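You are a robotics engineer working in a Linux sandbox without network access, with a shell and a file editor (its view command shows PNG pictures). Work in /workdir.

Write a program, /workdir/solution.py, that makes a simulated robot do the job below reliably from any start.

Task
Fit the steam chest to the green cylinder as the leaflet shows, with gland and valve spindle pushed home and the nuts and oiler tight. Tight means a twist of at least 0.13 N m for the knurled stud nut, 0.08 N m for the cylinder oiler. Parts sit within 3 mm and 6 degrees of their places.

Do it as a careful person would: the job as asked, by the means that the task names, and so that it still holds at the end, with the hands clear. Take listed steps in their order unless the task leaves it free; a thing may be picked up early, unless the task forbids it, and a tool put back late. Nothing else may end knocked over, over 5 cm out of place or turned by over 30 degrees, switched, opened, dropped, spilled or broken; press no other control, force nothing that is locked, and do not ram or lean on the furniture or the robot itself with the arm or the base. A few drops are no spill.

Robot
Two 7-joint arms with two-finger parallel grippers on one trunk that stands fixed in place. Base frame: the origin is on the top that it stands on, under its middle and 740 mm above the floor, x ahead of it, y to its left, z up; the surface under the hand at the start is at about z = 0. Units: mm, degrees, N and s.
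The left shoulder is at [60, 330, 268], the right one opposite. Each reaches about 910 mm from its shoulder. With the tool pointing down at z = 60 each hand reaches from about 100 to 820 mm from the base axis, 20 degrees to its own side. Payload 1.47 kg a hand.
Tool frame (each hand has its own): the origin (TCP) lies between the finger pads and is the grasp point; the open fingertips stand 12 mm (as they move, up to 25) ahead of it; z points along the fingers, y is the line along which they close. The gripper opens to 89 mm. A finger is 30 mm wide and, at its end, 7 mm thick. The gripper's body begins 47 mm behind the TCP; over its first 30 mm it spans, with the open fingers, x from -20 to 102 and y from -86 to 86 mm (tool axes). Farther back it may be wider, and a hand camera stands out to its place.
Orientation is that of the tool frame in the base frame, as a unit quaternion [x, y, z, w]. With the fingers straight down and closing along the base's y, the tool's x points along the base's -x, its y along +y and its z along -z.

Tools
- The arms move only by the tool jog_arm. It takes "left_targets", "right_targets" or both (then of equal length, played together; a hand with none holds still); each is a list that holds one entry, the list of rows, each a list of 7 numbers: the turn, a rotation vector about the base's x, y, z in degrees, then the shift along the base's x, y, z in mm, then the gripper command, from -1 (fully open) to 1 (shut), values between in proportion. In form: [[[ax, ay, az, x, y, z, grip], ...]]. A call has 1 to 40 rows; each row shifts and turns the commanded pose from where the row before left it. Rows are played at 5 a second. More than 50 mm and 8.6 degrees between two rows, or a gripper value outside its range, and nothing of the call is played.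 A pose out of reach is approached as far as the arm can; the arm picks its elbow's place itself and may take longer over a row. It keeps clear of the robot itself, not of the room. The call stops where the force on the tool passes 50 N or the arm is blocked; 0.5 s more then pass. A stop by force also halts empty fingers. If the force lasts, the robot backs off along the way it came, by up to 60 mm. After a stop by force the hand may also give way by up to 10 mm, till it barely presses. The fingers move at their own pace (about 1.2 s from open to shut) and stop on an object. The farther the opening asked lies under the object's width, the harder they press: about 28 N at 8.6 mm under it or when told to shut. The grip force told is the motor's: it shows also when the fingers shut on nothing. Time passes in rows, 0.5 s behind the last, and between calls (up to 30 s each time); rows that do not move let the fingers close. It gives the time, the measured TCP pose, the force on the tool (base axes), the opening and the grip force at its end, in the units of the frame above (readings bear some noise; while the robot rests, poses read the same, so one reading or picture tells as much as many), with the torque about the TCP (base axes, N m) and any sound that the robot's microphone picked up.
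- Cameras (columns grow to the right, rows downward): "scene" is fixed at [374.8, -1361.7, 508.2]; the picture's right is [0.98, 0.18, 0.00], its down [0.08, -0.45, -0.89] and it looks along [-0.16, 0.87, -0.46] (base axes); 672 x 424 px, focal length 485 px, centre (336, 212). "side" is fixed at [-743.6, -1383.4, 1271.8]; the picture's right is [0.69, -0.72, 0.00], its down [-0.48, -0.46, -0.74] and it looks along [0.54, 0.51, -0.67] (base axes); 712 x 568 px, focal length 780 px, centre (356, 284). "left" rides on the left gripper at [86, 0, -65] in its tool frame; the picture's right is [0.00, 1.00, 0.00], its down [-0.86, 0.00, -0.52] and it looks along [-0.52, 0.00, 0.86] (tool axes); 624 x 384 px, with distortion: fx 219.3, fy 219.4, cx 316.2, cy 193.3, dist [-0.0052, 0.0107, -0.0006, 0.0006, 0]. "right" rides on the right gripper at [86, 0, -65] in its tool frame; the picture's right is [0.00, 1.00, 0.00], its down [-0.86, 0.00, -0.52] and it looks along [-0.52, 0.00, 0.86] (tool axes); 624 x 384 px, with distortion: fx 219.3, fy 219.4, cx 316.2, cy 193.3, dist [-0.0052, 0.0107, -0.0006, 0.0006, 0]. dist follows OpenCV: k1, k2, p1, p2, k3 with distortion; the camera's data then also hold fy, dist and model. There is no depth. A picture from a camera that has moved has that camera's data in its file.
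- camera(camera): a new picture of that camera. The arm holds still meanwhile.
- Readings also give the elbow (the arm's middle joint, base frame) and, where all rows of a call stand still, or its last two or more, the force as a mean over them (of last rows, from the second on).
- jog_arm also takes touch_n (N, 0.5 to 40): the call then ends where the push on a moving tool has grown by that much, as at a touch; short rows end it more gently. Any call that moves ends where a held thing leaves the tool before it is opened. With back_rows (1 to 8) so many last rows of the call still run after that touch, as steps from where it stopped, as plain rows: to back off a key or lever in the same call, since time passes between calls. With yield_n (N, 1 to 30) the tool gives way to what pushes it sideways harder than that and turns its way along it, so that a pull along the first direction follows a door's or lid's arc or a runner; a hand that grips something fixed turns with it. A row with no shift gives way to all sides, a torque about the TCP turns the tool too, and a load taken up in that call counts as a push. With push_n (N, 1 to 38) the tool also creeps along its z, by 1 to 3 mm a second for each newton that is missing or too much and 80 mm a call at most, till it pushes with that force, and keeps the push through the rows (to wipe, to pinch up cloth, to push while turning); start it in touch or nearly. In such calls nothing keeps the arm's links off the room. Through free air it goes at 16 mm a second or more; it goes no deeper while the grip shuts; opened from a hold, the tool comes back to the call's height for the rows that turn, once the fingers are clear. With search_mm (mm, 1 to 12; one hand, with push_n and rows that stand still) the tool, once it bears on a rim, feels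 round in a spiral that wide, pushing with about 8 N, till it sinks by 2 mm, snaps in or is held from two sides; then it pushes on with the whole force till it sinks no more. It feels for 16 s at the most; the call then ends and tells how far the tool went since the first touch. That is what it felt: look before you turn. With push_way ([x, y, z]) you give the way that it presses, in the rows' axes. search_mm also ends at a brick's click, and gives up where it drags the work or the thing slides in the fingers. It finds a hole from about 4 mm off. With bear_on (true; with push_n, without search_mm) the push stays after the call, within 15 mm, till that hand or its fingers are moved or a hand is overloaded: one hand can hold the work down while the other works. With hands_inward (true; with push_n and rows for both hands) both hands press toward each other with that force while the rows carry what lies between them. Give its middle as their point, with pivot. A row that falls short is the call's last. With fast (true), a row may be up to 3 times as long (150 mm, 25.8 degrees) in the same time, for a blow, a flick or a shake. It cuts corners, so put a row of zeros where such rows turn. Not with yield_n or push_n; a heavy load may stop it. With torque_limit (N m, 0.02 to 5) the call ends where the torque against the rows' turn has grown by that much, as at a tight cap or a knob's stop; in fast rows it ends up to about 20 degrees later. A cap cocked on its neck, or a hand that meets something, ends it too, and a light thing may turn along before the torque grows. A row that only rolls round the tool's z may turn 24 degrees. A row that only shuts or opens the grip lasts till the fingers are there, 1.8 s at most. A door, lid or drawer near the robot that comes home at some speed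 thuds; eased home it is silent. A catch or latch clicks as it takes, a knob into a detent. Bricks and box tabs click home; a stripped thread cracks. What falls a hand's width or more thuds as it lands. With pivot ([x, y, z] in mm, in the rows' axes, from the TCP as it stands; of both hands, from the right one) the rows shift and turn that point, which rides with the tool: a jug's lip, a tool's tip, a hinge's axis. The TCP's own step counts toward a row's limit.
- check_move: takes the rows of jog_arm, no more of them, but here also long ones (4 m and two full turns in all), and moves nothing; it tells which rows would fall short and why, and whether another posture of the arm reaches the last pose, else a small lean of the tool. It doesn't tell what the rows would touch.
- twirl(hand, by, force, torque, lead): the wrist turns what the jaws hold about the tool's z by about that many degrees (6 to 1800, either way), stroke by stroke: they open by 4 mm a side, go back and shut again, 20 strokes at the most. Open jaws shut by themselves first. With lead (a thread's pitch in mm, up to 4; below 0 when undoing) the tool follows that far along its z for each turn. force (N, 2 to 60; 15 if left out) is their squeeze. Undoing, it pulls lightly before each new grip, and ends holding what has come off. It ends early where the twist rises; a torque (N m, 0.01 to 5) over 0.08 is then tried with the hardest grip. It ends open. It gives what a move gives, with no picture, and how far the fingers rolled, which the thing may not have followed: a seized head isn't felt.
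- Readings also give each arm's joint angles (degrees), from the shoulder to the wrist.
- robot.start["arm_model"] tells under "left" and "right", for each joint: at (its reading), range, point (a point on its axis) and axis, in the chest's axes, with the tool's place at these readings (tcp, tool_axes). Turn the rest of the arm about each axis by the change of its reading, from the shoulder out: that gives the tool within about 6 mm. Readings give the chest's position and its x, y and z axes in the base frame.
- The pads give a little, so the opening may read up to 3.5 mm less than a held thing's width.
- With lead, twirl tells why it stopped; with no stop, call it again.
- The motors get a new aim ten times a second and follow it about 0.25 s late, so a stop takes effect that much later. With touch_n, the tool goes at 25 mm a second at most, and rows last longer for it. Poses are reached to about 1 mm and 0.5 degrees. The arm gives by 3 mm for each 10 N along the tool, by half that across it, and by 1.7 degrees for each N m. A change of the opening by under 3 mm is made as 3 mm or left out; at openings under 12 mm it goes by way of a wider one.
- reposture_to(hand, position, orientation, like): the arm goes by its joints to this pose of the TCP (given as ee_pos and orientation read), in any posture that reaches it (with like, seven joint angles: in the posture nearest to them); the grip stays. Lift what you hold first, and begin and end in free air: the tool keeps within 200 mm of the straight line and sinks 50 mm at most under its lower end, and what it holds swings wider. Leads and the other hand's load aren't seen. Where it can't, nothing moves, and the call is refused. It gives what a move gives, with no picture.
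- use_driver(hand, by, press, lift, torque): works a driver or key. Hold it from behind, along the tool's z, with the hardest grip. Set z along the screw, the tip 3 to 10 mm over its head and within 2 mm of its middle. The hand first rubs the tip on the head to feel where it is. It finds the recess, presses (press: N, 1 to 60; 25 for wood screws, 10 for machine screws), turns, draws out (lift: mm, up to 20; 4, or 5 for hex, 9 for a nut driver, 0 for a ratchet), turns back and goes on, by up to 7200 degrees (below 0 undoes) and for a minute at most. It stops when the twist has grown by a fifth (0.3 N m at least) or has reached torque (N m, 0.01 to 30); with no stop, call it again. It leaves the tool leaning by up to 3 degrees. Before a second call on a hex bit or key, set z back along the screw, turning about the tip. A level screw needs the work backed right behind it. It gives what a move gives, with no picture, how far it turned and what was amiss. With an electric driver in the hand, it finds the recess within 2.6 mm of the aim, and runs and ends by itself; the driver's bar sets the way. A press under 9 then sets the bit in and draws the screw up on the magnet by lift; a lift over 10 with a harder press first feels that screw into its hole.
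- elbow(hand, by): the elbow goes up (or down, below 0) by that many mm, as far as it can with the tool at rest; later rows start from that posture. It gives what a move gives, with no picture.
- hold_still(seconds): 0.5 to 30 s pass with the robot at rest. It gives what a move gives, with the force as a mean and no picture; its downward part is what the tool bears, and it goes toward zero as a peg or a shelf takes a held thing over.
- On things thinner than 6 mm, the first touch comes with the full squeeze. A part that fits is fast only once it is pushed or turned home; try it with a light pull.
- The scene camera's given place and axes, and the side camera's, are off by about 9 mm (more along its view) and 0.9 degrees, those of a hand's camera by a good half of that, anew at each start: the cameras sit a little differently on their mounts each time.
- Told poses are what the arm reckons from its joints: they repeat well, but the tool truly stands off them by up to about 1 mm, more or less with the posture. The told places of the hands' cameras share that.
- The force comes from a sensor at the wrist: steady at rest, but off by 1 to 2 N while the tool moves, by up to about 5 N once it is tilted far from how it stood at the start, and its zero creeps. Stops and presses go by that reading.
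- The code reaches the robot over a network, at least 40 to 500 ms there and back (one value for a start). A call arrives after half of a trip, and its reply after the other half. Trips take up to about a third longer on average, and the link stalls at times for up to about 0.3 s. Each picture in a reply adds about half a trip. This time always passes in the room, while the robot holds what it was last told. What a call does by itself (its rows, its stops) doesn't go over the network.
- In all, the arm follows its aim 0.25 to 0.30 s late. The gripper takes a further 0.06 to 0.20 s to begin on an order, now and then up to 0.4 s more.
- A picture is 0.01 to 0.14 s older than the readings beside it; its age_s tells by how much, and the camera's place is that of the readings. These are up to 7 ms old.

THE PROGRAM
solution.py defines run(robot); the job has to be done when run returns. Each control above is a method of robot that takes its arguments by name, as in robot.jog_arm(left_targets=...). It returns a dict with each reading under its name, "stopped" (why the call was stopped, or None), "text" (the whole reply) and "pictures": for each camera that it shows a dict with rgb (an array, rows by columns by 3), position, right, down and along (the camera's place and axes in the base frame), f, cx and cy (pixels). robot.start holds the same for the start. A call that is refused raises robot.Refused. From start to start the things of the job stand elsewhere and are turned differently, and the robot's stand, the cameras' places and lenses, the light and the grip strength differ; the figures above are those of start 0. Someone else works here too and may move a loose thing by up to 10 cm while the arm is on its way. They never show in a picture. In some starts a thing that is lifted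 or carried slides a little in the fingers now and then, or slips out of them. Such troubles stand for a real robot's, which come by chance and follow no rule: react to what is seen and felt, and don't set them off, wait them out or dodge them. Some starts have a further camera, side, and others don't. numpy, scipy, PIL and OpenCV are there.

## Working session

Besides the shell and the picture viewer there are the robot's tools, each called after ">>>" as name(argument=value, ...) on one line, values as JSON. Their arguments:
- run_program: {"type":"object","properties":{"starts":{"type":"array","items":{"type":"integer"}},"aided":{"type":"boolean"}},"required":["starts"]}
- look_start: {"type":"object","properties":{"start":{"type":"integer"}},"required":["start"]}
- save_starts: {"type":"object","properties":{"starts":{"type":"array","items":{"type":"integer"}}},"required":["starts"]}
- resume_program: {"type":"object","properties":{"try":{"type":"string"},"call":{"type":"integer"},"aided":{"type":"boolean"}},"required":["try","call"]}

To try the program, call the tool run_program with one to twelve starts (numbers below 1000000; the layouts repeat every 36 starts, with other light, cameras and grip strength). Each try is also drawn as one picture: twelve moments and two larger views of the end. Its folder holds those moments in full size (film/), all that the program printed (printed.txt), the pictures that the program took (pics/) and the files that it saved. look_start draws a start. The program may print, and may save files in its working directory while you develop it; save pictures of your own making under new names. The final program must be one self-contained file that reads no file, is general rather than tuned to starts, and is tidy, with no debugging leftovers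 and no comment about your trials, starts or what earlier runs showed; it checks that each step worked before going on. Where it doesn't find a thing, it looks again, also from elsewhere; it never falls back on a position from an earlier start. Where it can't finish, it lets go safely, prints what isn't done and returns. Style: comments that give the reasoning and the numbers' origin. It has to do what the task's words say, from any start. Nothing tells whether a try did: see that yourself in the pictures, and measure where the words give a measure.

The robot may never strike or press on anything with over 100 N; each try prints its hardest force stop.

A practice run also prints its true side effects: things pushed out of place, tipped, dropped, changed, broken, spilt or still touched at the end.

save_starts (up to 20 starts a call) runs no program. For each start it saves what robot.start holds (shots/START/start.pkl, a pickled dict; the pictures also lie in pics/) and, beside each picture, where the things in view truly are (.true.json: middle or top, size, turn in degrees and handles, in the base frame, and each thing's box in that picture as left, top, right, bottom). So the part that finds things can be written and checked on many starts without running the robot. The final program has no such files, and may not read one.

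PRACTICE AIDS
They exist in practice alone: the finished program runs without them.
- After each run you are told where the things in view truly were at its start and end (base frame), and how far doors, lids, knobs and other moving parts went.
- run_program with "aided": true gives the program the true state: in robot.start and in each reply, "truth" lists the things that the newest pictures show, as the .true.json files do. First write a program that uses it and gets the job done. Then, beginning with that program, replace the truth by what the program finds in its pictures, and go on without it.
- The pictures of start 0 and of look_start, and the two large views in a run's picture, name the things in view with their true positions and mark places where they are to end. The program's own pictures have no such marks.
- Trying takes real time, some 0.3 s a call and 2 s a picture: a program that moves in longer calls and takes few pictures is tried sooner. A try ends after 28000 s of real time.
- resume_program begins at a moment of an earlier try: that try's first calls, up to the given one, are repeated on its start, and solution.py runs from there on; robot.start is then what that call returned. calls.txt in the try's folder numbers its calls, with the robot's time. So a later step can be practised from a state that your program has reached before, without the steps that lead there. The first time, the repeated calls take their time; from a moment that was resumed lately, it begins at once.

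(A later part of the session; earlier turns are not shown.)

>>> run_program(starts=[1293,1295,1296,1297,1298,1299,1300,1301,1302,1303,1304,1305])

```text
start 1293: the program ran to its end; ended at 1979 s after 538 calls; force stops 0; side effects: none; picture: runs/079_start1293/film.png
truly, at the start (base frame, mm): copper gasket middle [239.0, 314.0, 21.0], turned -79.0 degrees; steam chest middle [81.0, 131.0, 13.0], turned 127.0 degrees; slide valve middle [451.0, 191.0, 11.0], turned -150.0 degrees; brass gland middle [457.0, -23.0, 10.0], turned -30.0 degrees; valve spindle middle [260.0, -171.0, 25.0], turned -74.0 degrees; copper gasket middle [334.0, 331.0, 21.0], turned -79.0 degrees; chest cover middle [408.0, 82.0, 13.0], turned 107.0 degrees; cylinder oiler middle [122.0, -242.0, 12.0], turned -42.0 degrees; knurled stud nut middle [366.0, -122.0, 6.0], turned 61.0 degrees; knurled stud nut middle [175.0, -52.0, 6.0], turned 174.0 degrees; knurled stud nut middle [205.0, 157.0, 6.0], turned 108.0 degrees; knurled stud nut middle [200.0, 62.0, 6.0], turned 73.0 degrees; gasket rack middle [287.0, 323.0, 10.0], turned -79.0 degrees; green cylinder middle [296.0, -4.0, 65.0], turned -90.0 degrees; leaflet middle [610.0, 48.0, 133.0], turned -90.0 degrees; spindle rest middle [260.0, -174.0, 14.0], turned -74.0 degrees
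truly, at the end (base frame, mm): copper gasket middle [295.0, 15.0, 79.0], turned 90.0 degrees; steam chest middle [296.0, 16.0, 93.0], turned -89.0 degrees; slide valve middle [296.0, 16.0, 89.0], turned 91.0 degrees; brass gland middle [296.0, -33.0, 92.0], turned -89.0 degrees; valve spindle middle [295.0, -6.0, 92.0], turned -89.0 degrees; copper gasket middle [295.0, 16.0, 107.0], turned 90.0 degrees; chest cover middle [295.0, 16.0, 121.0], turned 90.0 degrees; cylinder oiler middle [295.0, 16.0, 145.0], turned 89.0 degrees; knurled stud nut middle [274.0, -25.0, 122.0], turned 4.0 degrees; knurled stud nut middle [274.0, 55.0, 122.0], turned 158.0 degrees; knurled stud nut middle [317.0, 55.0, 122.0], turned 81.0 degrees; knurled stud nut middle [317.0, -25.0, 122.0], turned 14.0 degrees; steel spoke middle [256.0, 681.0, 22.0], turned 1.0 degrees; idler gear middle [131.0, -640.0, 19.0], turned -73.0 degrees; steel spoke middle [256.0, 642.0, 22.0], turned 0.0 degrees; steel spoke middle [256.0, 603.0, 22.0], turned -1.0 degrees
Setback with the second gasket: the gasket slipped out of the fingers.
Setback with the second gasket: the gasket slipped out of the fingers.
The steam chest is fitted.

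start 1295: the program ran to its end; ended at 1736 s after 515 calls; force stops 0; side effects: none; picture: runs/079_start1295/film.png
truly, at the start (base frame, mm): copper gasket middle [176.0, 202.0, 21.0], turned -106.0 degrees; steam chest middle [434.0, -54.0, 13.0], turned 129.0 degrees; slide valve middle [291.0, 294.0, 11.0], turned -24.0 degrees; brass gland middle [403.0, -299.0, 10.0], turned -90.0 degrees; valve spindle middle [286.0, -273.0, 25.0], turned -66.0 degrees; copper gasket middle [268.0, 177.0, 21.0], turned -106.0 degrees; chest cover middle [467.0, 333.0, 13.0], turned 28.0 degrees; cylinder oiler middle [162.0, -283.0, 12.0], turned 119.0 degrees; knurled stud nut middle [308.0, -145.0, 6.0], turned -86.0 degrees; knurled stud nut middle [70.0, -53.0, 6.0], turned 90.0 degrees; knurled stud nut middle [87.0, 11.0, 6.0], turned -25.0 degrees; knurled stud nut middle [250.0, -166.0, 6.0], turned -77.0 degrees; leaflet middle [600.0, 15.0, 133.0], turned -90.0 degrees; green cylinder middle [296.0, -4.0, 65.0], turned -90.0 degrees; spindle rest middle [287.0, -276.0, 14.0], turned -66.0 degrees; gasket rack middle [222.0, 190.0, 10.0], turned -106.0 degrees
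truly, at the end (base frame, mm): copper gasket middle [296.0, 16.0, 107.0], turned 89.0 degrees; steam chest middle [296.0, 16.0, 93.0], turned -89.0 degrees; slide valve middle [296.0, 16.0, 89.0], turned -89.0 degrees; brass gland middle [297.0, -33.0, 92.0], turned -89.0 degrees; valve spindle middle [297.0, -6.0, 92.0], turned -89.0 degrees; copper gasket middle [296.0, 16.0, 79.0], turned 90.0 degrees; chest cover middle [295.0, 16.0, 121.0], turned -90.0 degrees; cylinder oiler middle [295.0, 16.0, 145.0], turned 96.0 degrees; knurled stud nut middle [318.0, -24.0, 122.0], turned -167.0 degrees; knurled stud nut middle [318.0, 56.0, 122.0], turned -11.0 degrees; knurled stud nut middle [275.0, -24.0, 122.0], turned -53.0 degrees; knurled stud nut middle [275.0, 56.0, 122.0], turned -76.0 degrees; idler gear middle [131.0, -640.0, 19.0], turned -73.0 degrees; steel spoke middle [256.0, 681.0, 22.0], turned 1.0 degrees; steel spoke middle [256.0, 642.0, 22.0], turned 0.0 degrees; steel spoke middle [256.0, 603.0, 22.0], turned -1.0 degrees
The steam chest is fitted.

start 1296: the program ran to its end; ended at 1893 s after 500 calls; force stops 0; side effects: none; picture: runs/079_start1296/film.png
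truly, at the start (base frame, mm): copper gasket middle [180.0, -193.0, 21.0], turned -80.0 degrees; steam chest middle [91.0, -546.0, 13.0], turned -114.0 degrees; slide valve middle [175.0, -475.0, 11.0], turned 32.0 degrees; brass gland middle [203.0, -331.0, 10.0], turned 115.0 degrees; valve spindle middle [117.0, -686.0, 25.0], turned -117.0 degrees; copper gasket middle [274.0, -177.0, 21.0], turned -80.0 degrees; chest cover middle [373.0, -343.0, 13.0], turned 100.0 degrees; cylinder oiler middle [68.0, -787.0, 12.0], turned 15.0 degrees; knurled stud nut middle [373.0, -879.0, 6.0], turned -91.0 degrees; knurled stud nut middle [186.0, -572.0, 6.0], turned -175.0 degrees; knurled stud nut middle [354.0, -837.0, 6.0], turned 57.0 degrees; knurled stud nut middle [269.0, -718.0, 6.0], turned -98.0 degrees; domed hub cap middle [381.0, 5.0, 12.0], turned -90.0 degrees; flanged axle bush middle [356.0, 80.0, 26.0], turned -90.0 degrees; steel spoke middle [256.0, 25.0, 22.0], turned 1.0 degrees; knurled hub nut middle [441.0, 65.0, 6.0], turned -90.0 degrees
truly, at the end (base frame, mm): copper gasket middle [297.0, -485.0, 107.0], turned 90.0 degrees; steam chest middle [296.0, -484.0, 93.0], turned -90.0 degrees; slide valve middle [296.0, -485.0, 89.0], turned 90.0 degrees; brass gland middle [297.0, -533.0, 92.0], turned -90.0 degrees; valve spindle middle [297.0, -506.0, 92.0], turned -90.0 degrees; copper gasket middle [297.0, -485.0, 79.0], turned 91.0 degrees; chest cover middle [297.0, -485.0, 121.0], turned -90.0 degrees; cylinder oiler middle [297.0, -485.0, 145.0], turned 89.0 degrees; knurled stud nut middle [318.0, -445.0, 122.0], turned 165.0 degrees; knurled stud nut middle [318.0, -525.0, 122.0], turned 130.0 degrees; knurled stud nut middle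 [275.0, -525.0, 122.0], turned -166.0 degrees; knurled stud nut middle [275.0, -445.0, 122.0], turned -89.0 degrees; spindle rest middle [116.0, -688.0, 14.0], turned -117.0 degrees; green cylinder middle [296.0, -504.0, 65.0], turned -90.0 degrees
The steam chest is fitted.

start 1297: the program ran to its end; ended at 1943 s after 553 calls; force stops 0; side effects: none; picture: runs/079_start1297/film.png
truly, at the start (base frame, mm): copper gasket middle [338.0, 426.0, 21.0], turned -89.0 degrees; steam chest middle [162.0, 66.0, 13.0], turned 41.0 degrees; slide valve middle [220.0, 320.0, 11.0], turned -33.0 degrees; brass gland middle [458.0, -149.0, 10.0], turned 120.0 degrees; valve spindle middle [98.0, -102.0, 25.0], turned -102.0 degrees; copper gasket middle [434.0, 427.0, 21.0], turned -89.0 degrees; chest cover middle [367.0, 289.0, 13.0], turned -88.0 degrees; cylinder oiler middle [342.0, -30.0, 12.0], turned -76.0 degrees; knurled stud nut middle [398.0, -52.0, 6.0], turned -10.0 degrees; knurled stud nut middle [168.0, -207.0, 6.0], turned 66.0 degrees; knurled stud nut middle [186.0, -156.0, 6.0], turned -127.0 degrees; knurled stud nut middle [184.0, -17.0, 6.0], turned 116.0 degrees; gasket rack middle [386.0, 427.0, 10.0], turned -89.0 degrees; green cylinder middle [296.0, 96.0, 65.0], turned -90.0 degrees; leaflet middle [596.0, 157.0, 133.0], turned -91.0 degrees; domed hub cap middle [381.0, 605.0, 12.0], turned -90.0 degrees
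truly, at the end (base frame, mm): copper gasket middle [296.0, 115.0, 79.0], turned -91.0 degrees; steam chest middle [297.0, 116.0, 93.0], turned -90.0 degrees; slide valve middle [296.0, 117.0, 89.0], turned 90.0 degrees; brass gland middle [297.0, 67.0, 92.0], turned -90.0 degrees; valve spindle middle [297.0, 94.0, 92.0], turned -90.0 degrees; copper gasket middle [295.0, 115.0, 107.0], turned -90.0 degrees; chest cover middle [295.0, 115.0, 121.0], turned 90.0 degrees; cylinder oiler middle [295.0, 115.0, 145.0], turned 106.0 degrees; knurled stud nut middle [275.0, 155.0, 122.0], turned -112.0 degrees; knurled stud nut middle [318.0, 155.0, 122.0], turned -178.0 degrees; knurled stud nut middle [274.0, 75.0, 122.0], turned 154.0 degrees; knurled stud nut middle [317.0, 75.0, 122.0], turned 24.0 degrees; steel spoke middle [256.0, 703.0, 22.0], turned -1.0 degrees; steel spoke middle [256.0, 664.0, 22.0], turned 0.0 degrees; steel spoke middle [256.0, 742.0, 22.0], turned 0.0 degrees; steel spoke middle [256.0, 625.0, 22.0], turned 1.0 degrees
Setback with the second gasket: the gasket slipped out of the fingers.
Setback with nut 4: the nut slipped out of the fingers.
Setback with the oiler: the oiler slipped out of the fingers.
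Setback with the oiler: the oiler slipped out of the fingers.
The steam chest is fitted.

start 1298: the program ran to its end; ended at 1707 s after 519 calls; force stops 0; side effects: none; picture: runs/079_start1298/film.png
truly, at the start (base frame, mm): copper gasket middle [154.0, 67.0, 21.0], turned -100.0 degrees; steam chest middle [117.0, -194.0, 13.0], turned -13.0 degrees; slide valve middle [453.0, 2.0, 11.0], turned -2.0 degrees; brass gland middle [323.0, -354.0, 10.0], turned 119.0 degrees; valve spindle middle [205.0, -475.0, 25.0], turned -109.0 degrees; copper gasket middle [249.0, 50.0, 21.0], turned -100.0 degrees; chest cover middle [429.0, -310.0, 13.0], turned -108.0 degrees; cylinder oiler middle [382.0, -402.0, 12.0], turned 152.0 degrees; knurled stud nut middle [109.0, -398.0, 6.0], turned 63.0 degrees; knurled stud nut middle [387.0, -48.0, 6.0], turned 86.0 degrees; knurled stud nut middle [463.0, -526.0, 6.0], turned 104.0 degrees; knurled stud nut middle [71.0, -519.0, 6.0], turned 10.0 degrees; leaflet middle [600.0, -211.0, 133.0], turned -88.0 degrees; green cylinder middle [296.0, -204.0, 65.0], turned -90.0 degrees; gasket rack middle [201.0, 58.0, 10.0], turned -100.0 degrees; spindle rest middle [204.0, -477.0, 14.0], turned -109.0 degrees
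truly, at the end (base frame, mm): copper gasket middle [296.0, -185.0, 107.0], turned 90.0 degrees; steam chest middle [297.0, -184.0, 93.0], turned -90.0 degrees; slide valve middle [297.0, -185.0, 89.0], turned 90.0 degrees; brass gland middle [297.0, -234.0, 92.0], turned -90.0 degrees; valve spindle middle [296.0, -207.0, 92.0], turned -90.0 degrees; copper gasket middle [297.0, -186.0, 79.0], turned 90.0 degrees; chest cover middle [297.0, -184.0, 121.0], turned 90.0 degrees; cylinder oiler middle [297.0, -184.0, 145.0], turned -176.0 degrees; knurled stud nut middle [275.0, -145.0, 122.0], turned 22.0 degrees; knurled stud nut middle [318.0, -225.0, 122.0], turned -23.0 degrees; knurled stud nut middle [275.0, -225.0, 122.0], turned -158.0 degrees; knurled stud nut middle [318.0, -145.0, 122.0], turned -115.0 degrees; idler gear middle [131.0, -840.0, 19.0], turned -73.0 degrees; double gear middle [6.0, -835.0, 19.0], turned -56.0 degrees; steel spoke middle [256.0, 481.0, 22.0], turned 1.0 degrees; spindle rest middle [204.0, -478.0, 14.0], turned -108.0 degrees
The steam chest is fitted.

start 1299: the program ran to its end; ended at 1870 s after 534 calls; force stops 0; side effects: none; picture: runs/079_start1299/film.png
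truly, at the start (base frame, mm): copper gasket middle [296.0, -99.0, 21.0], turned -117.0 degrees; steam chest middle [113.0, -168.0, 13.0], turned 112.0 degrees; slide valve middle [474.0, -53.0, 11.0], turned 33.0 degrees; brass gland middle [105.0, -561.0, 10.0], turned -25.0 degrees; valve spindle middle [272.0, -578.0, 25.0], turned -92.0 degrees; copper gasket middle [382.0, -143.0, 21.0], turned -117.0 degrees; chest cover middle [417.0, -287.0, 13.0], turned -43.0 degrees; cylinder oiler middle [91.0, -673.0, 12.0], turned 87.0 degrees; knurled stud nut middle [217.0, -610.0, 6.0], turned -157.0 degrees; knurled stud nut middle [153.0, -501.0, 6.0], turned -131.0 degrees; knurled stud nut middle [397.0, -439.0, 6.0], turned -45.0 degrees; knurled stud nut middle [380.0, -643.0, 6.0], turned -67.0 degrees; domed hub cap middle [381.0, 105.0, 12.0], turned -90.0 degrees; gasket rack middle [339.0, -121.0, 10.0], turned -117.0 degrees; flanged axle bush middle [356.0, 180.0, 26.0], turned -90.0 degrees; steel spoke middle [256.0, 125.0, 22.0], turned 1.0 degrees
truly, at the end (base frame, mm): copper gasket middle [297.0, -384.0, 107.0], turned 90.0 degrees; steam chest middle [297.0, -384.0, 93.0], turned -90.0 degrees; slide valve middle [297.0, -384.0, 89.0], turned -90.0 degrees; brass gland middle [298.0, -433.0, 92.0], turned -90.0 degrees; valve spindle middle [298.0, -406.0, 92.0], turned -90.0 degrees; copper gasket middle [297.0, -385.0, 79.0], turned -90.0 degrees; chest cover middle [297.0, -385.0, 121.0], turned 90.0 degrees; cylinder oiler middle [297.0, -385.0, 145.0], turned 86.0 degrees; knurled stud nut middle [275.0, -425.0, 122.0], turned -178.0 degrees; knurled stud nut middle [275.0, -345.0, 122.0], turned -66.0 degrees; knurled stud nut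 middle [318.0, -425.0, 122.0], turned 132.0 degrees; knurled stud nut middle [318.0, -345.0, 122.0], turned -168.0 degrees; spindle rest middle [272.0, -581.0, 14.0], turned -91.0 degrees; green cylinder middle [296.0, -404.0, 65.0], turned -90.0 degrees
Setback with the second gasket: the gasket slipped out of the fingers.
Setback with the second gasket: the gasket slipped out of the fingers.
The steam chest is fitted.

start 1300: the program ran to its end; ended at 1902 s after 675 calls; force stops 0; side effects: none; picture: runs/079_start1300/film.png
truly, at the start (base frame, mm): copper gasket middle [151.0, 141.0, 21.0], turned -111.0 degrees; steam chest middle [438.0, -135.0, 13.0], turned 103.0 degrees; slide valve middle [120.0, -235.0, 11.0], turned -7.0 degrees; brass gland middle [294.0, -80.0, 10.0], turned 159.0 degrees; valve spindle middle [178.0, -352.0, 25.0], turned -70.0 degrees; copper gasket middle [240.0, 108.0, 21.0], turned -111.0 degrees; chest cover middle [418.0, -303.0, 13.0], turned -67.0 degrees; cylinder oiler middle [189.0, -238.0, 12.0], turned 45.0 degrees; knurled stud nut middle [207.0, -118.0, 6.0], turned 31.0 degrees; knurled stud nut middle [325.0, -470.0, 6.0], turned -73.0 degrees; knurled stud nut middle [290.0, -425.0, 6.0], turned -33.0 degrees; knurled stud nut middle [394.0, -419.0, 6.0], turned -115.0 degrees; green cylinder middle [296.0, -204.0, 65.0], turned -90.0 degrees; leaflet middle [601.0, -168.0, 133.0], turned -91.0 degrees; gasket rack middle [196.0, 125.0, 10.0], turned -111.0 degrees; spindle rest middle [178.0, -355.0, 14.0], turned -70.0 degrees
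truly, at the end (base frame, mm): copper gasket middle [295.0, -185.0, 107.0], turned -90.0 degrees; steam chest middle [295.0, -185.0, 93.0], turned -90.0 degrees; slide valve middle [295.0, -183.0, 89.0], turned -90.0 degrees; brass gland middle [295.0, -234.0, 92.0], turned -90.0 degrees; valve spindle middle [295.0, -207.0, 92.0], turned -90.0 degrees; copper gasket middle [295.0, -186.0, 79.0], turned 90.0 degrees; chest cover middle [295.0, -185.0, 121.0], turned 91.0 degrees; cylinder oiler middle [295.0, -185.0, 145.0], turned -85.0 degrees; knurled stud nut middle [317.0, -225.0, 122.0], turned -79.0 degrees; knurled stud nut middle [317.0, -145.0, 122.0], turned -158.0 degrees; knurled stud nut middle [274.0, -145.0, 122.0], turned -49.0 degrees; knurled stud nut middle [274.0, -225.0, 122.0], turned -106.0 degrees; idler gear middle [131.0, -840.0, 19.0], turned -73.0 degrees; double gear middle [6.0, -835.0, 19.0], turned -56.0 degrees; steel spoke middle [256.0, 481.0, 22.0], turned 1.0 degrees; steel spoke middle [256.0, 442.0, 22.0], turned 0.0 degrees
Setback with the slide valve: the valve is not in its place.
Setback with the slide valve: the valve is not in its place.
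Setback with the chest: the chest slipped out of the fingers.
Setback with the second gasket: the gasket is not in its place.
The steam chest is fitted.

start 1301: the program ran to its end; ended at 1804 s after 480 calls; force stops 0; side effects: none; picture: runs/079_start1301/film.png
truly, at the start (base frame, mm): copper gasket middle [208.0, 308.0, 21.0], turned -84.0 degrees; steam chest middle [375.0, 160.0, 13.0], turned -134.0 degrees; slide valve middle [186.0, 191.0, 11.0], turned 128.0 degrees; brass gland middle [337.0, -248.0, 10.0], turned 81.0 degrees; valve spindle middle [280.0, -324.0, 25.0], turned -91.0 degrees; copper gasket middle [303.0, 318.0, 21.0], turned -84.0 degrees; chest cover middle [332.0, -135.0, 13.0], turned -175.0 degrees; cylinder oiler middle [440.0, -246.0, 12.0], turned 30.0 degrees; knurled stud nut middle [471.0, -3.0, 6.0], turned 140.0 degrees; knurled stud nut middle [140.0, 20.0, 6.0], turned 61.0 degrees; knurled stud nut middle [409.0, 60.0, 6.0], turned -169.0 degrees; knurled stud nut middle [244.0, -230.0, 6.0], turned -122.0 degrees; green cylinder middle [296.0, -4.0, 65.0], turned -90.0 degrees; leaflet middle [610.0, 1.0, 133.0], turned -90.0 degrees; gasket rack middle [255.0, 313.0, 10.0], turned -84.0 degrees; spindle rest middle [280.0, -327.0, 14.0], turned -91.0 degrees
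truly, at the end (base frame, mm): copper gasket middle [295.0, 15.0, 107.0], turned 90.0 degrees; steam chest middle [295.0, 16.0, 93.0], turned -91.0 degrees; slide valve middle [296.0, 16.0, 89.0], turned -90.0 degrees; brass gland middle [295.0, -33.0, 92.0], turned -90.0 degrees; valve spindle middle [295.0, -6.0, 92.0], turned -90.0 degrees; copper gasket middle [296.0, 15.0, 79.0], turned 90.0 degrees; chest cover middle [295.0, 15.0, 121.0], turned -90.0 degrees; cylinder oiler middle [295.0, 15.0, 145.0], turned 115.0 degrees; knurled stud nut middle [274.0, -25.0, 122.0], turned 23.0 degrees; knurled stud nut middle [274.0, 55.0, 122.0], turned -36.0 degrees; knurled stud nut middle [317.0, -25.0, 122.0], turned 140.0 degrees; knurled stud nut middle [317.0, 55.0, 122.0], turned 127.0 degrees; idler gear middle [131.0, -640.0, 19.0], turned -73.0 degrees; steel spoke middle [256.0, 681.0, 22.0], turned 1.0 degrees; steel spoke middle [256.0, 642.0, 22.0], turned 0.0 degrees; steel spoke middle [256.0, 603.0, 22.0], turned -1.0 degrees
The steam chest is fitted.

start 1302: the program ran to its end; ended at 1743 s after 558 calls; force stops 0; side effects: none; picture: runs/079_start1302/film.png
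truly, at the start (base frame, mm): copper gasket middle [260.0, 311.0, 21.0], turned -66.0 degrees; steam chest middle [131.0, 162.0, 13.0], turned -1.0 degrees; slide valve middle [350.0, 158.0, 11.0], turned 67.0 degrees; brass gland middle [295.0, -309.0, 10.0], turned -133.0 degrees; valve spindle middle [285.0, -164.0, 25.0], turned -113.0 degrees; copper gasket middle [347.0, 350.0, 21.0], turned -66.0 degrees; chest cover middle [415.0, 61.0, 13.0], turned 86.0 degrees; cylinder oiler middle [184.0, -403.0, 12.0], turned -109.0 degrees; knurled stud nut middle [367.0, -121.0, 6.0], turned -16.0 degrees; knurled stud nut middle [197.0, -22.0, 6.0], turned 7.0 degrees; knurled stud nut middle [156.0, -119.0, 6.0], turned -116.0 degrees; knurled stud nut middle [203.0, -189.0, 6.0], turned 21.0 degrees; leaflet middle [601.0, -12.0, 133.0], turned -90.0 degrees; green cylinder middle [296.0, -4.0, 65.0], turned -90.0 degrees; spindle rest middle [283.0, -166.0, 14.0], turned -113.0 degrees; gasket rack middle [304.0, 330.0, 10.0], turned -66.0 degrees
truly, at the end (base frame, mm): copper gasket middle [297.0, 15.0, 79.0], turned 90.0 degrees; steam chest middle [296.0, 16.0, 93.0], turned -91.0 degrees; slide valve middle [296.0, 14.0, 89.0], turned -90.0 degrees; brass gland middle [295.0, -34.0, 92.0], turned -91.0 degrees; valve spindle middle [295.0, -7.0, 92.0], turned -91.0 degrees; copper gasket middle [297.0, 15.0, 107.0], turned 90.0 degrees; chest cover middle [297.0, 15.0, 121.0], turned -90.0 degrees; cylinder oiler middle [297.0, 15.0, 145.0], turned 90.0 degrees; knurled stud nut middle [275.0, 55.0, 122.0], turned -29.0 degrees; knurled stud nut middle [318.0, -25.0, 122.0], turned -77.0 degrees; knurled stud nut middle [275.0, -25.0, 122.0],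 turned -170.0 degrees; knurled stud nut middle [318.0, 55.0, 122.0], turned 19.0 degrees; idler gear middle [131.0, -640.0, 19.0], turned -73.0 degrees; steel spoke middle [256.0, 681.0, 22.0], turned 1.0 degrees; steel spoke middle [256.0, 642.0, 22.0], turned 0.0 degrees; steel spoke middle [256.0, 603.0, 22.0], turned -1.0 degrees
Setback with the slide valve: the valve is not in its place.
Setback with the cover: the cover slipped out of the fingers.
The steam chest is fitted.

start 1303: the program ran to its end; ended at 1948 s after 547 calls; force stops 0; side effects: none; picture: runs/079_start1303/film.png
truly, at the start (base frame, mm): copper gasket middle [211.0, 353.0, 21.0], turned -96.0 degrees; steam chest middle [153.0, 117.0, 13.0], turned -48.0 degrees; slide valve middle [108.0, 22.0, 11.0], turned -36.0 degrees; brass gland middle [231.0, -424.0, 10.0], turned 96.0 degrees; valve spindle middle [209.0, -293.0, 25.0], turned -83.0 degrees; copper gasket middle [306.0, 343.0, 21.0], turned -96.0 degrees; chest cover middle [426.0, 21.0, 13.0], turned -20.0 degrees; cylinder oiler middle [313.0, -317.0, 12.0], turned 44.0 degrees; knurled stud nut middle [362.0, -239.0, 6.0], turned -150.0 degrees; knurled stud nut middle [378.0, -128.0, 6.0], turned -49.0 degrees; knurled stud nut middle [386.0, 148.0, 6.0], turned -72.0 degrees; knurled stud nut middle [209.0, -3.0, 6.0], turned -26.0 degrees; green cylinder middle [296.0, -4.0, 65.0], turned -90.0 degrees; leaflet middle [601.0, 25.0, 133.0], turned -92.0 degrees; spindle rest middle [208.0, -296.0, 14.0], turned -83.0 degrees; gasket rack middle [259.0, 348.0, 10.0], turned -96.0 degrees
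truly, at the end (base frame, mm): copper gasket middle [297.0, 16.0, 107.0], turned -90.0 degrees; steam chest middle [297.0, 16.0, 93.0], turned -90.0 degrees; slide valve middle [296.0, 16.0, 89.0], turned 90.0 degrees; brass gland middle [297.0, -33.0, 92.0], turned -90.0 degrees; valve spindle middle [297.0, -6.0, 92.0], turned -90.0 degrees; copper gasket middle [297.0, 15.0, 79.0], turned 90.0 degrees; chest cover middle [297.0, 16.0, 121.0], turned -90.0 degrees; cylinder oiler middle [297.0, 16.0, 145.0], turned 176.0 degrees; knurled stud nut middle [318.0, 55.0, 122.0], turned 114.0 degrees; knurled stud nut middle [275.0, 55.0, 122.0], turned -67.0 degrees; knurled stud nut middle [275.0, -25.0, 122.0], turned 5.0 degrees; knurled stud nut middle [318.0, -25.0, 122.0], turned -86.0 degrees; idler gear middle [131.0, -640.0, 19.0], turned -73.0 degrees; steel spoke middle [256.0, 681.0, 22.0], turned 1.0 degrees; steel spoke middle [256.0, 642.0, 22.0], turned 0.0 degrees; steel spoke middle [256.0, 603.0, 22.0], turned -1.0 degrees
Setback with the gland: the gland slipped out of the fingers.
Setback with the second gasket: the gasket is not in its place.
The steam chest is fitted.

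start 1304: the program ran to its end; ended at 1964 s after 541 calls; force stops 0; side effects: none; picture: runs/079_start1304/film.png
truly, at the start (base frame, mm): copper gasket middle [275.0, 239.0, 21.0], turned -79.0 degrees; steam chest middle [409.0, 7.0, 13.0], turned 92.0 degrees; slide valve middle [198.0, 48.0, 11.0], turned -130.0 degrees; brass gland middle [111.0, -86.0, 10.0], turned -71.0 degrees; valve spindle middle [230.0, -211.0, 25.0], turned -79.0 degrees; copper gasket middle [369.0, 256.0, 21.0], turned -79.0 degrees; chest cover middle [91.0, 99.0, 13.0], turned -53.0 degrees; cylinder oiler middle [300.0, -160.0, 12.0], turned 133.0 degrees; knurled stud nut middle [376.0, -71.0, 6.0], turned -110.0 degrees; knurled stud nut middle [266.0, -304.0, 6.0], turned 134.0 degrees; knurled stud nut middle [201.0, -66.0, 6.0], turned -150.0 degrees; knurled stud nut middle [410.0, 145.0, 6.0], turned 152.0 degrees; green cylinder middle [296.0, -4.0, 65.0], turned -90.0 degrees; leaflet middle [575.0, 84.0, 133.0], turned -88.0 degrees; gasket rack middle [322.0, 247.0, 10.0], turned -79.0 degrees; spindle rest middle [230.0, -214.0, 14.0], turned -79.0 degrees
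truly, at the end (base frame, mm): copper gasket middle [296.0, 16.0, 79.0], turned 90.0 degrees; steam chest middle [295.0, 16.0, 93.0], turned -90.0 degrees; slide valve middle [295.0, 16.0, 89.0], turned -91.0 degrees; brass gland middle [294.0, -34.0, 92.0], turned -90.0 degrees; valve spindle middle [295.0, -7.0, 92.0], turned -90.0 degrees; copper gasket middle [296.0, 15.0, 107.0], turned -90.0 degrees; chest cover middle [296.0, 15.0, 121.0], turned -90.0 degrees; cylinder oiler middle [296.0, 15.0, 145.0], turned 104.0 degrees; knurled stud nut middle [317.0, -25.0, 122.0], turned 151.0 degrees; knurled stud nut middle [317.0, 55.0, 122.0], turned 32.0 degrees; knurled stud nut middle [274.0, 55.0, 122.0], turned -178.0 degrees; knurled stud nut middle [274.0, -25.0, 122.0], turned 132.0 degrees; idler gear middle [131.0, -640.0, 19.0], turned -73.0 degrees; steel spoke middle [256.0, 681.0, 22.0], turned 1.0 degrees; steel spoke middle [256.0, 642.0, 22.0], turned 0.0 degrees; steel spoke middle [256.0, 603.0, 22.0], turned -1.0 degrees
Setback with the slide valve: the valve is not in its place.
Setback with the second gasket: the gasket is not in its place.
The steam chest is fitted.

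start 1305: the program ran to its end; ended at 1924 s after 533 calls; force stops 0; side effects: none; picture: runs/079_start1305/film.png
truly, at the start (base frame, mm): copper gasket middle [302.0, 287.0, 21.0], turned -63.0 degrees; steam chest middle [155.0, 185.0, 13.0], turned 145.0 degrees; slide valve middle [171.0, -6.0, 11.0], turned -137.0 degrees; brass gland middle [392.0, -4.0, 10.0], turned 155.0 degrees; valve spindle middle [117.0, -203.0, 25.0], turned -67.0 degrees; copper gasket middle [387.0, 331.0, 21.0], turned -63.0 degrees; chest cover middle [408.0, 163.0, 13.0], turned -177.0 degrees; cylinder oiler middle [294.0, -157.0, 12.0], turned -13.0 degrees; knurled stud nut middle [83.0, 80.0, 6.0], turned -102.0 degrees; knurled stud nut middle [312.0, -279.0, 6.0], turned 147.0 degrees; knurled stud nut middle [261.0, 162.0, 6.0], turned 160.0 degrees; knurled stud nut middle [263.0, -207.0, 6.0], turned -48.0 degrees; green cylinder middle [296.0, -4.0, 65.0], turned -90.0 degrees; leaflet middle [596.0, -4.0, 133.0], turned -92.0 degrees; gasket rack middle [344.0, 309.0, 10.0], turned -63.0 degrees; spindle rest middle [118.0, -206.0, 14.0], turned -67.0 degrees
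truly, at the end (base frame, mm): copper gasket middle [296.0, 15.0, 79.0], turned 90.0 degrees; steam chest middle [296.0, 15.0, 93.0], turned -89.0 degrees; slide valve middle [296.0, 16.0, 89.0], turned -90.0 degrees; brass gland middle [296.0, -34.0, 92.0], turned -90.0 degrees; valve spindle middle [296.0, -7.0, 92.0], turned -90.0 degrees; copper gasket middle [296.0, 15.0, 107.0], turned 90.0 degrees; chest cover middle [296.0, 15.0, 121.0], turned 89.0 degrees; cylinder oiler middle [296.0, 15.0, 145.0], turned 101.0 degrees; knurled stud nut middle [274.0, -26.0, 122.0], turned 2.0 degrees; knurled stud nut middle [317.0, 54.0, 122.0], turned 43.0 degrees; knurled stud nut middle [317.0, -26.0, 122.0], turned 102.0 degrees; knurled stud nut middle [274.0, 54.0, 122.0], turned -51.0 degrees; steel spoke middle [256.0, 681.0, 22.0], turned 1.0 degrees; idler gear middle [131.0, -640.0, 19.0], turned -73.0 degrees; steel spoke middle [256.0, 642.0, 22.0], turned 0.0 degrees; steel spoke middle [256.0, 603.0, 22.0], turned -1.0 degrees
Setback with the cover: the cover slipped out of the fingers.
The steam chest is fitted.
```

```bash
cd /workdir; md5sum solution.py runs/079_start*/solution.py | awk '{print $1}' | sort | uniq -c; ls runs/079_start1293 runs/079_start1293/film; for d in runs/079_start*; do echo $d twirls $(grep -c twirl $d/calls.txt) setbacks $(grep -c Setback $d/printed.txt) slips $(grep -c slipped $d/printed.txt) "$(tail -1 $d/printed.txt)"; done
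```

```text
     13 8358819e1f907947ada71c3a0f5bbb4f
runs/079_start1293:
calls.txt
film
film.png
pics
printed.txt
solution.py

runs/079_start1293/film:
00_0s.png
01_40s.png
02_108s.png
03_161s.png
04_222s.png
05_322s.png
06_495s.png
07_748s.png
08_1003s.png
09_1244s.png
10_1664s.png
11_1979s.png
runs/079_start1293 twirls 40 setbacks 2 slips 2 The steam chest is fitted.
runs/079_start1295 twirls 23 setbacks 0 slips 0 The steam chest is fitted.
runs/079_start1296 twirls 32 setbacks 0 slips 0 The steam chest is fitted.
runs/079_start1297 twirls 26 setbacks 4 slips 4 The steam chest is fitted.
runs/079_start1298 twirls 24 setbacks 0 slips 0 The steam chest is fitted.
runs/079_start1299 twirls 36 setbacks 2 slips 2 The steam chest is fitted.
runs/079_start1300 twirls 30 setbacks 4 slips 1 The steam chest is fitted.
runs/079_start1301 twirls 33 setbacks 0 slips 0 The steam chest is fitted.
runs/079_start1302 twirls 22 setbacks 2 slips 1 The steam chest is fitted.
runs/079_start1303 twirls 34 setbacks 2 slips 1 The steam chest is fitted.
runs/079_start1304 twirls 26 setbacks 2 slips 0 The steam chest is fitted.
runs/079_start1305 twirls 24 setbacks 1 slips 1 The steam chest is fitted.
```

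View /workdir/runs/079_start1297/film.png

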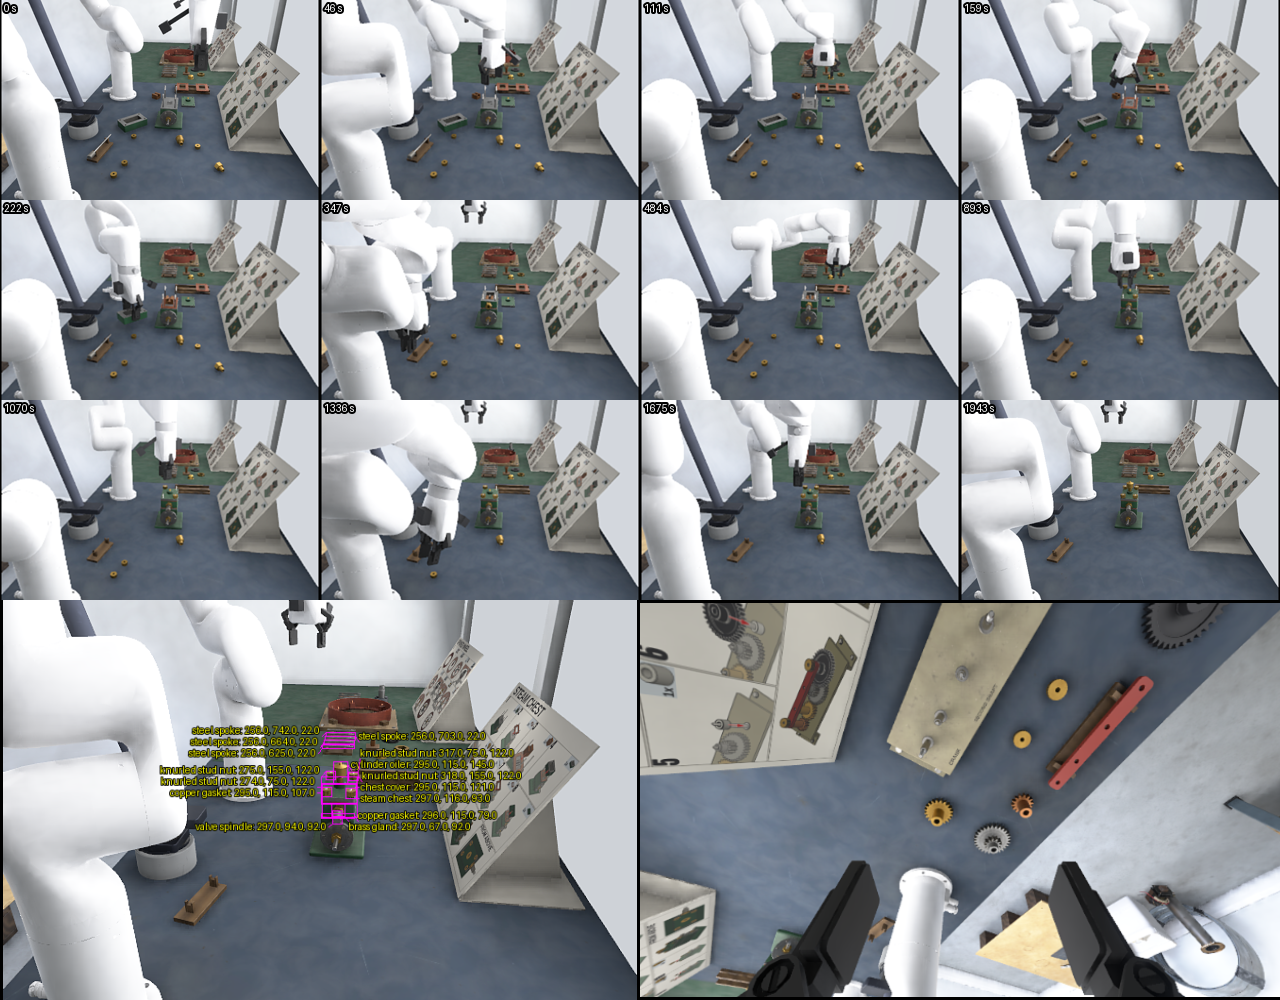

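```bash
cd /workdir && md5sum solution.py runs/079_start1293/solution.py && python -c "import ast;ast.parse(open('solution.py').read());print('parses')" && wc -l solution.py && grep -nE "open\(|truth|pickle|imwrite|np\.load|np\.save" solution.py | head; ls runs | tail -14
```

```text
8358819e1f907947ada71c3a0f5bbb4f  solution.py
8358819e1f907947ada71c3a0f5bbb4f  runs/079_start1293/solution.py
parses
2666 solution.py
1395:    def out_in_the_open(self, place, berth):
1422:                leave, enter = (self.out_in_the_open(end, berth) for end in (a, b))
1431:                    places.append(self.out_in_the_open(place, berth) if leg in open_legs else place)
1490:        ahead = self.out_in_the_open(self.aim[:3, 3], 0)[0] - self.aim[0, 3]
077_start1255
078_start1255
079_start1293
079_start1295
079_start1296
079_start1297
079_start1298
079_start1299
079_start1300
079_start1301
079_start1302
079_start1303
079_start1304
079_start1305
```

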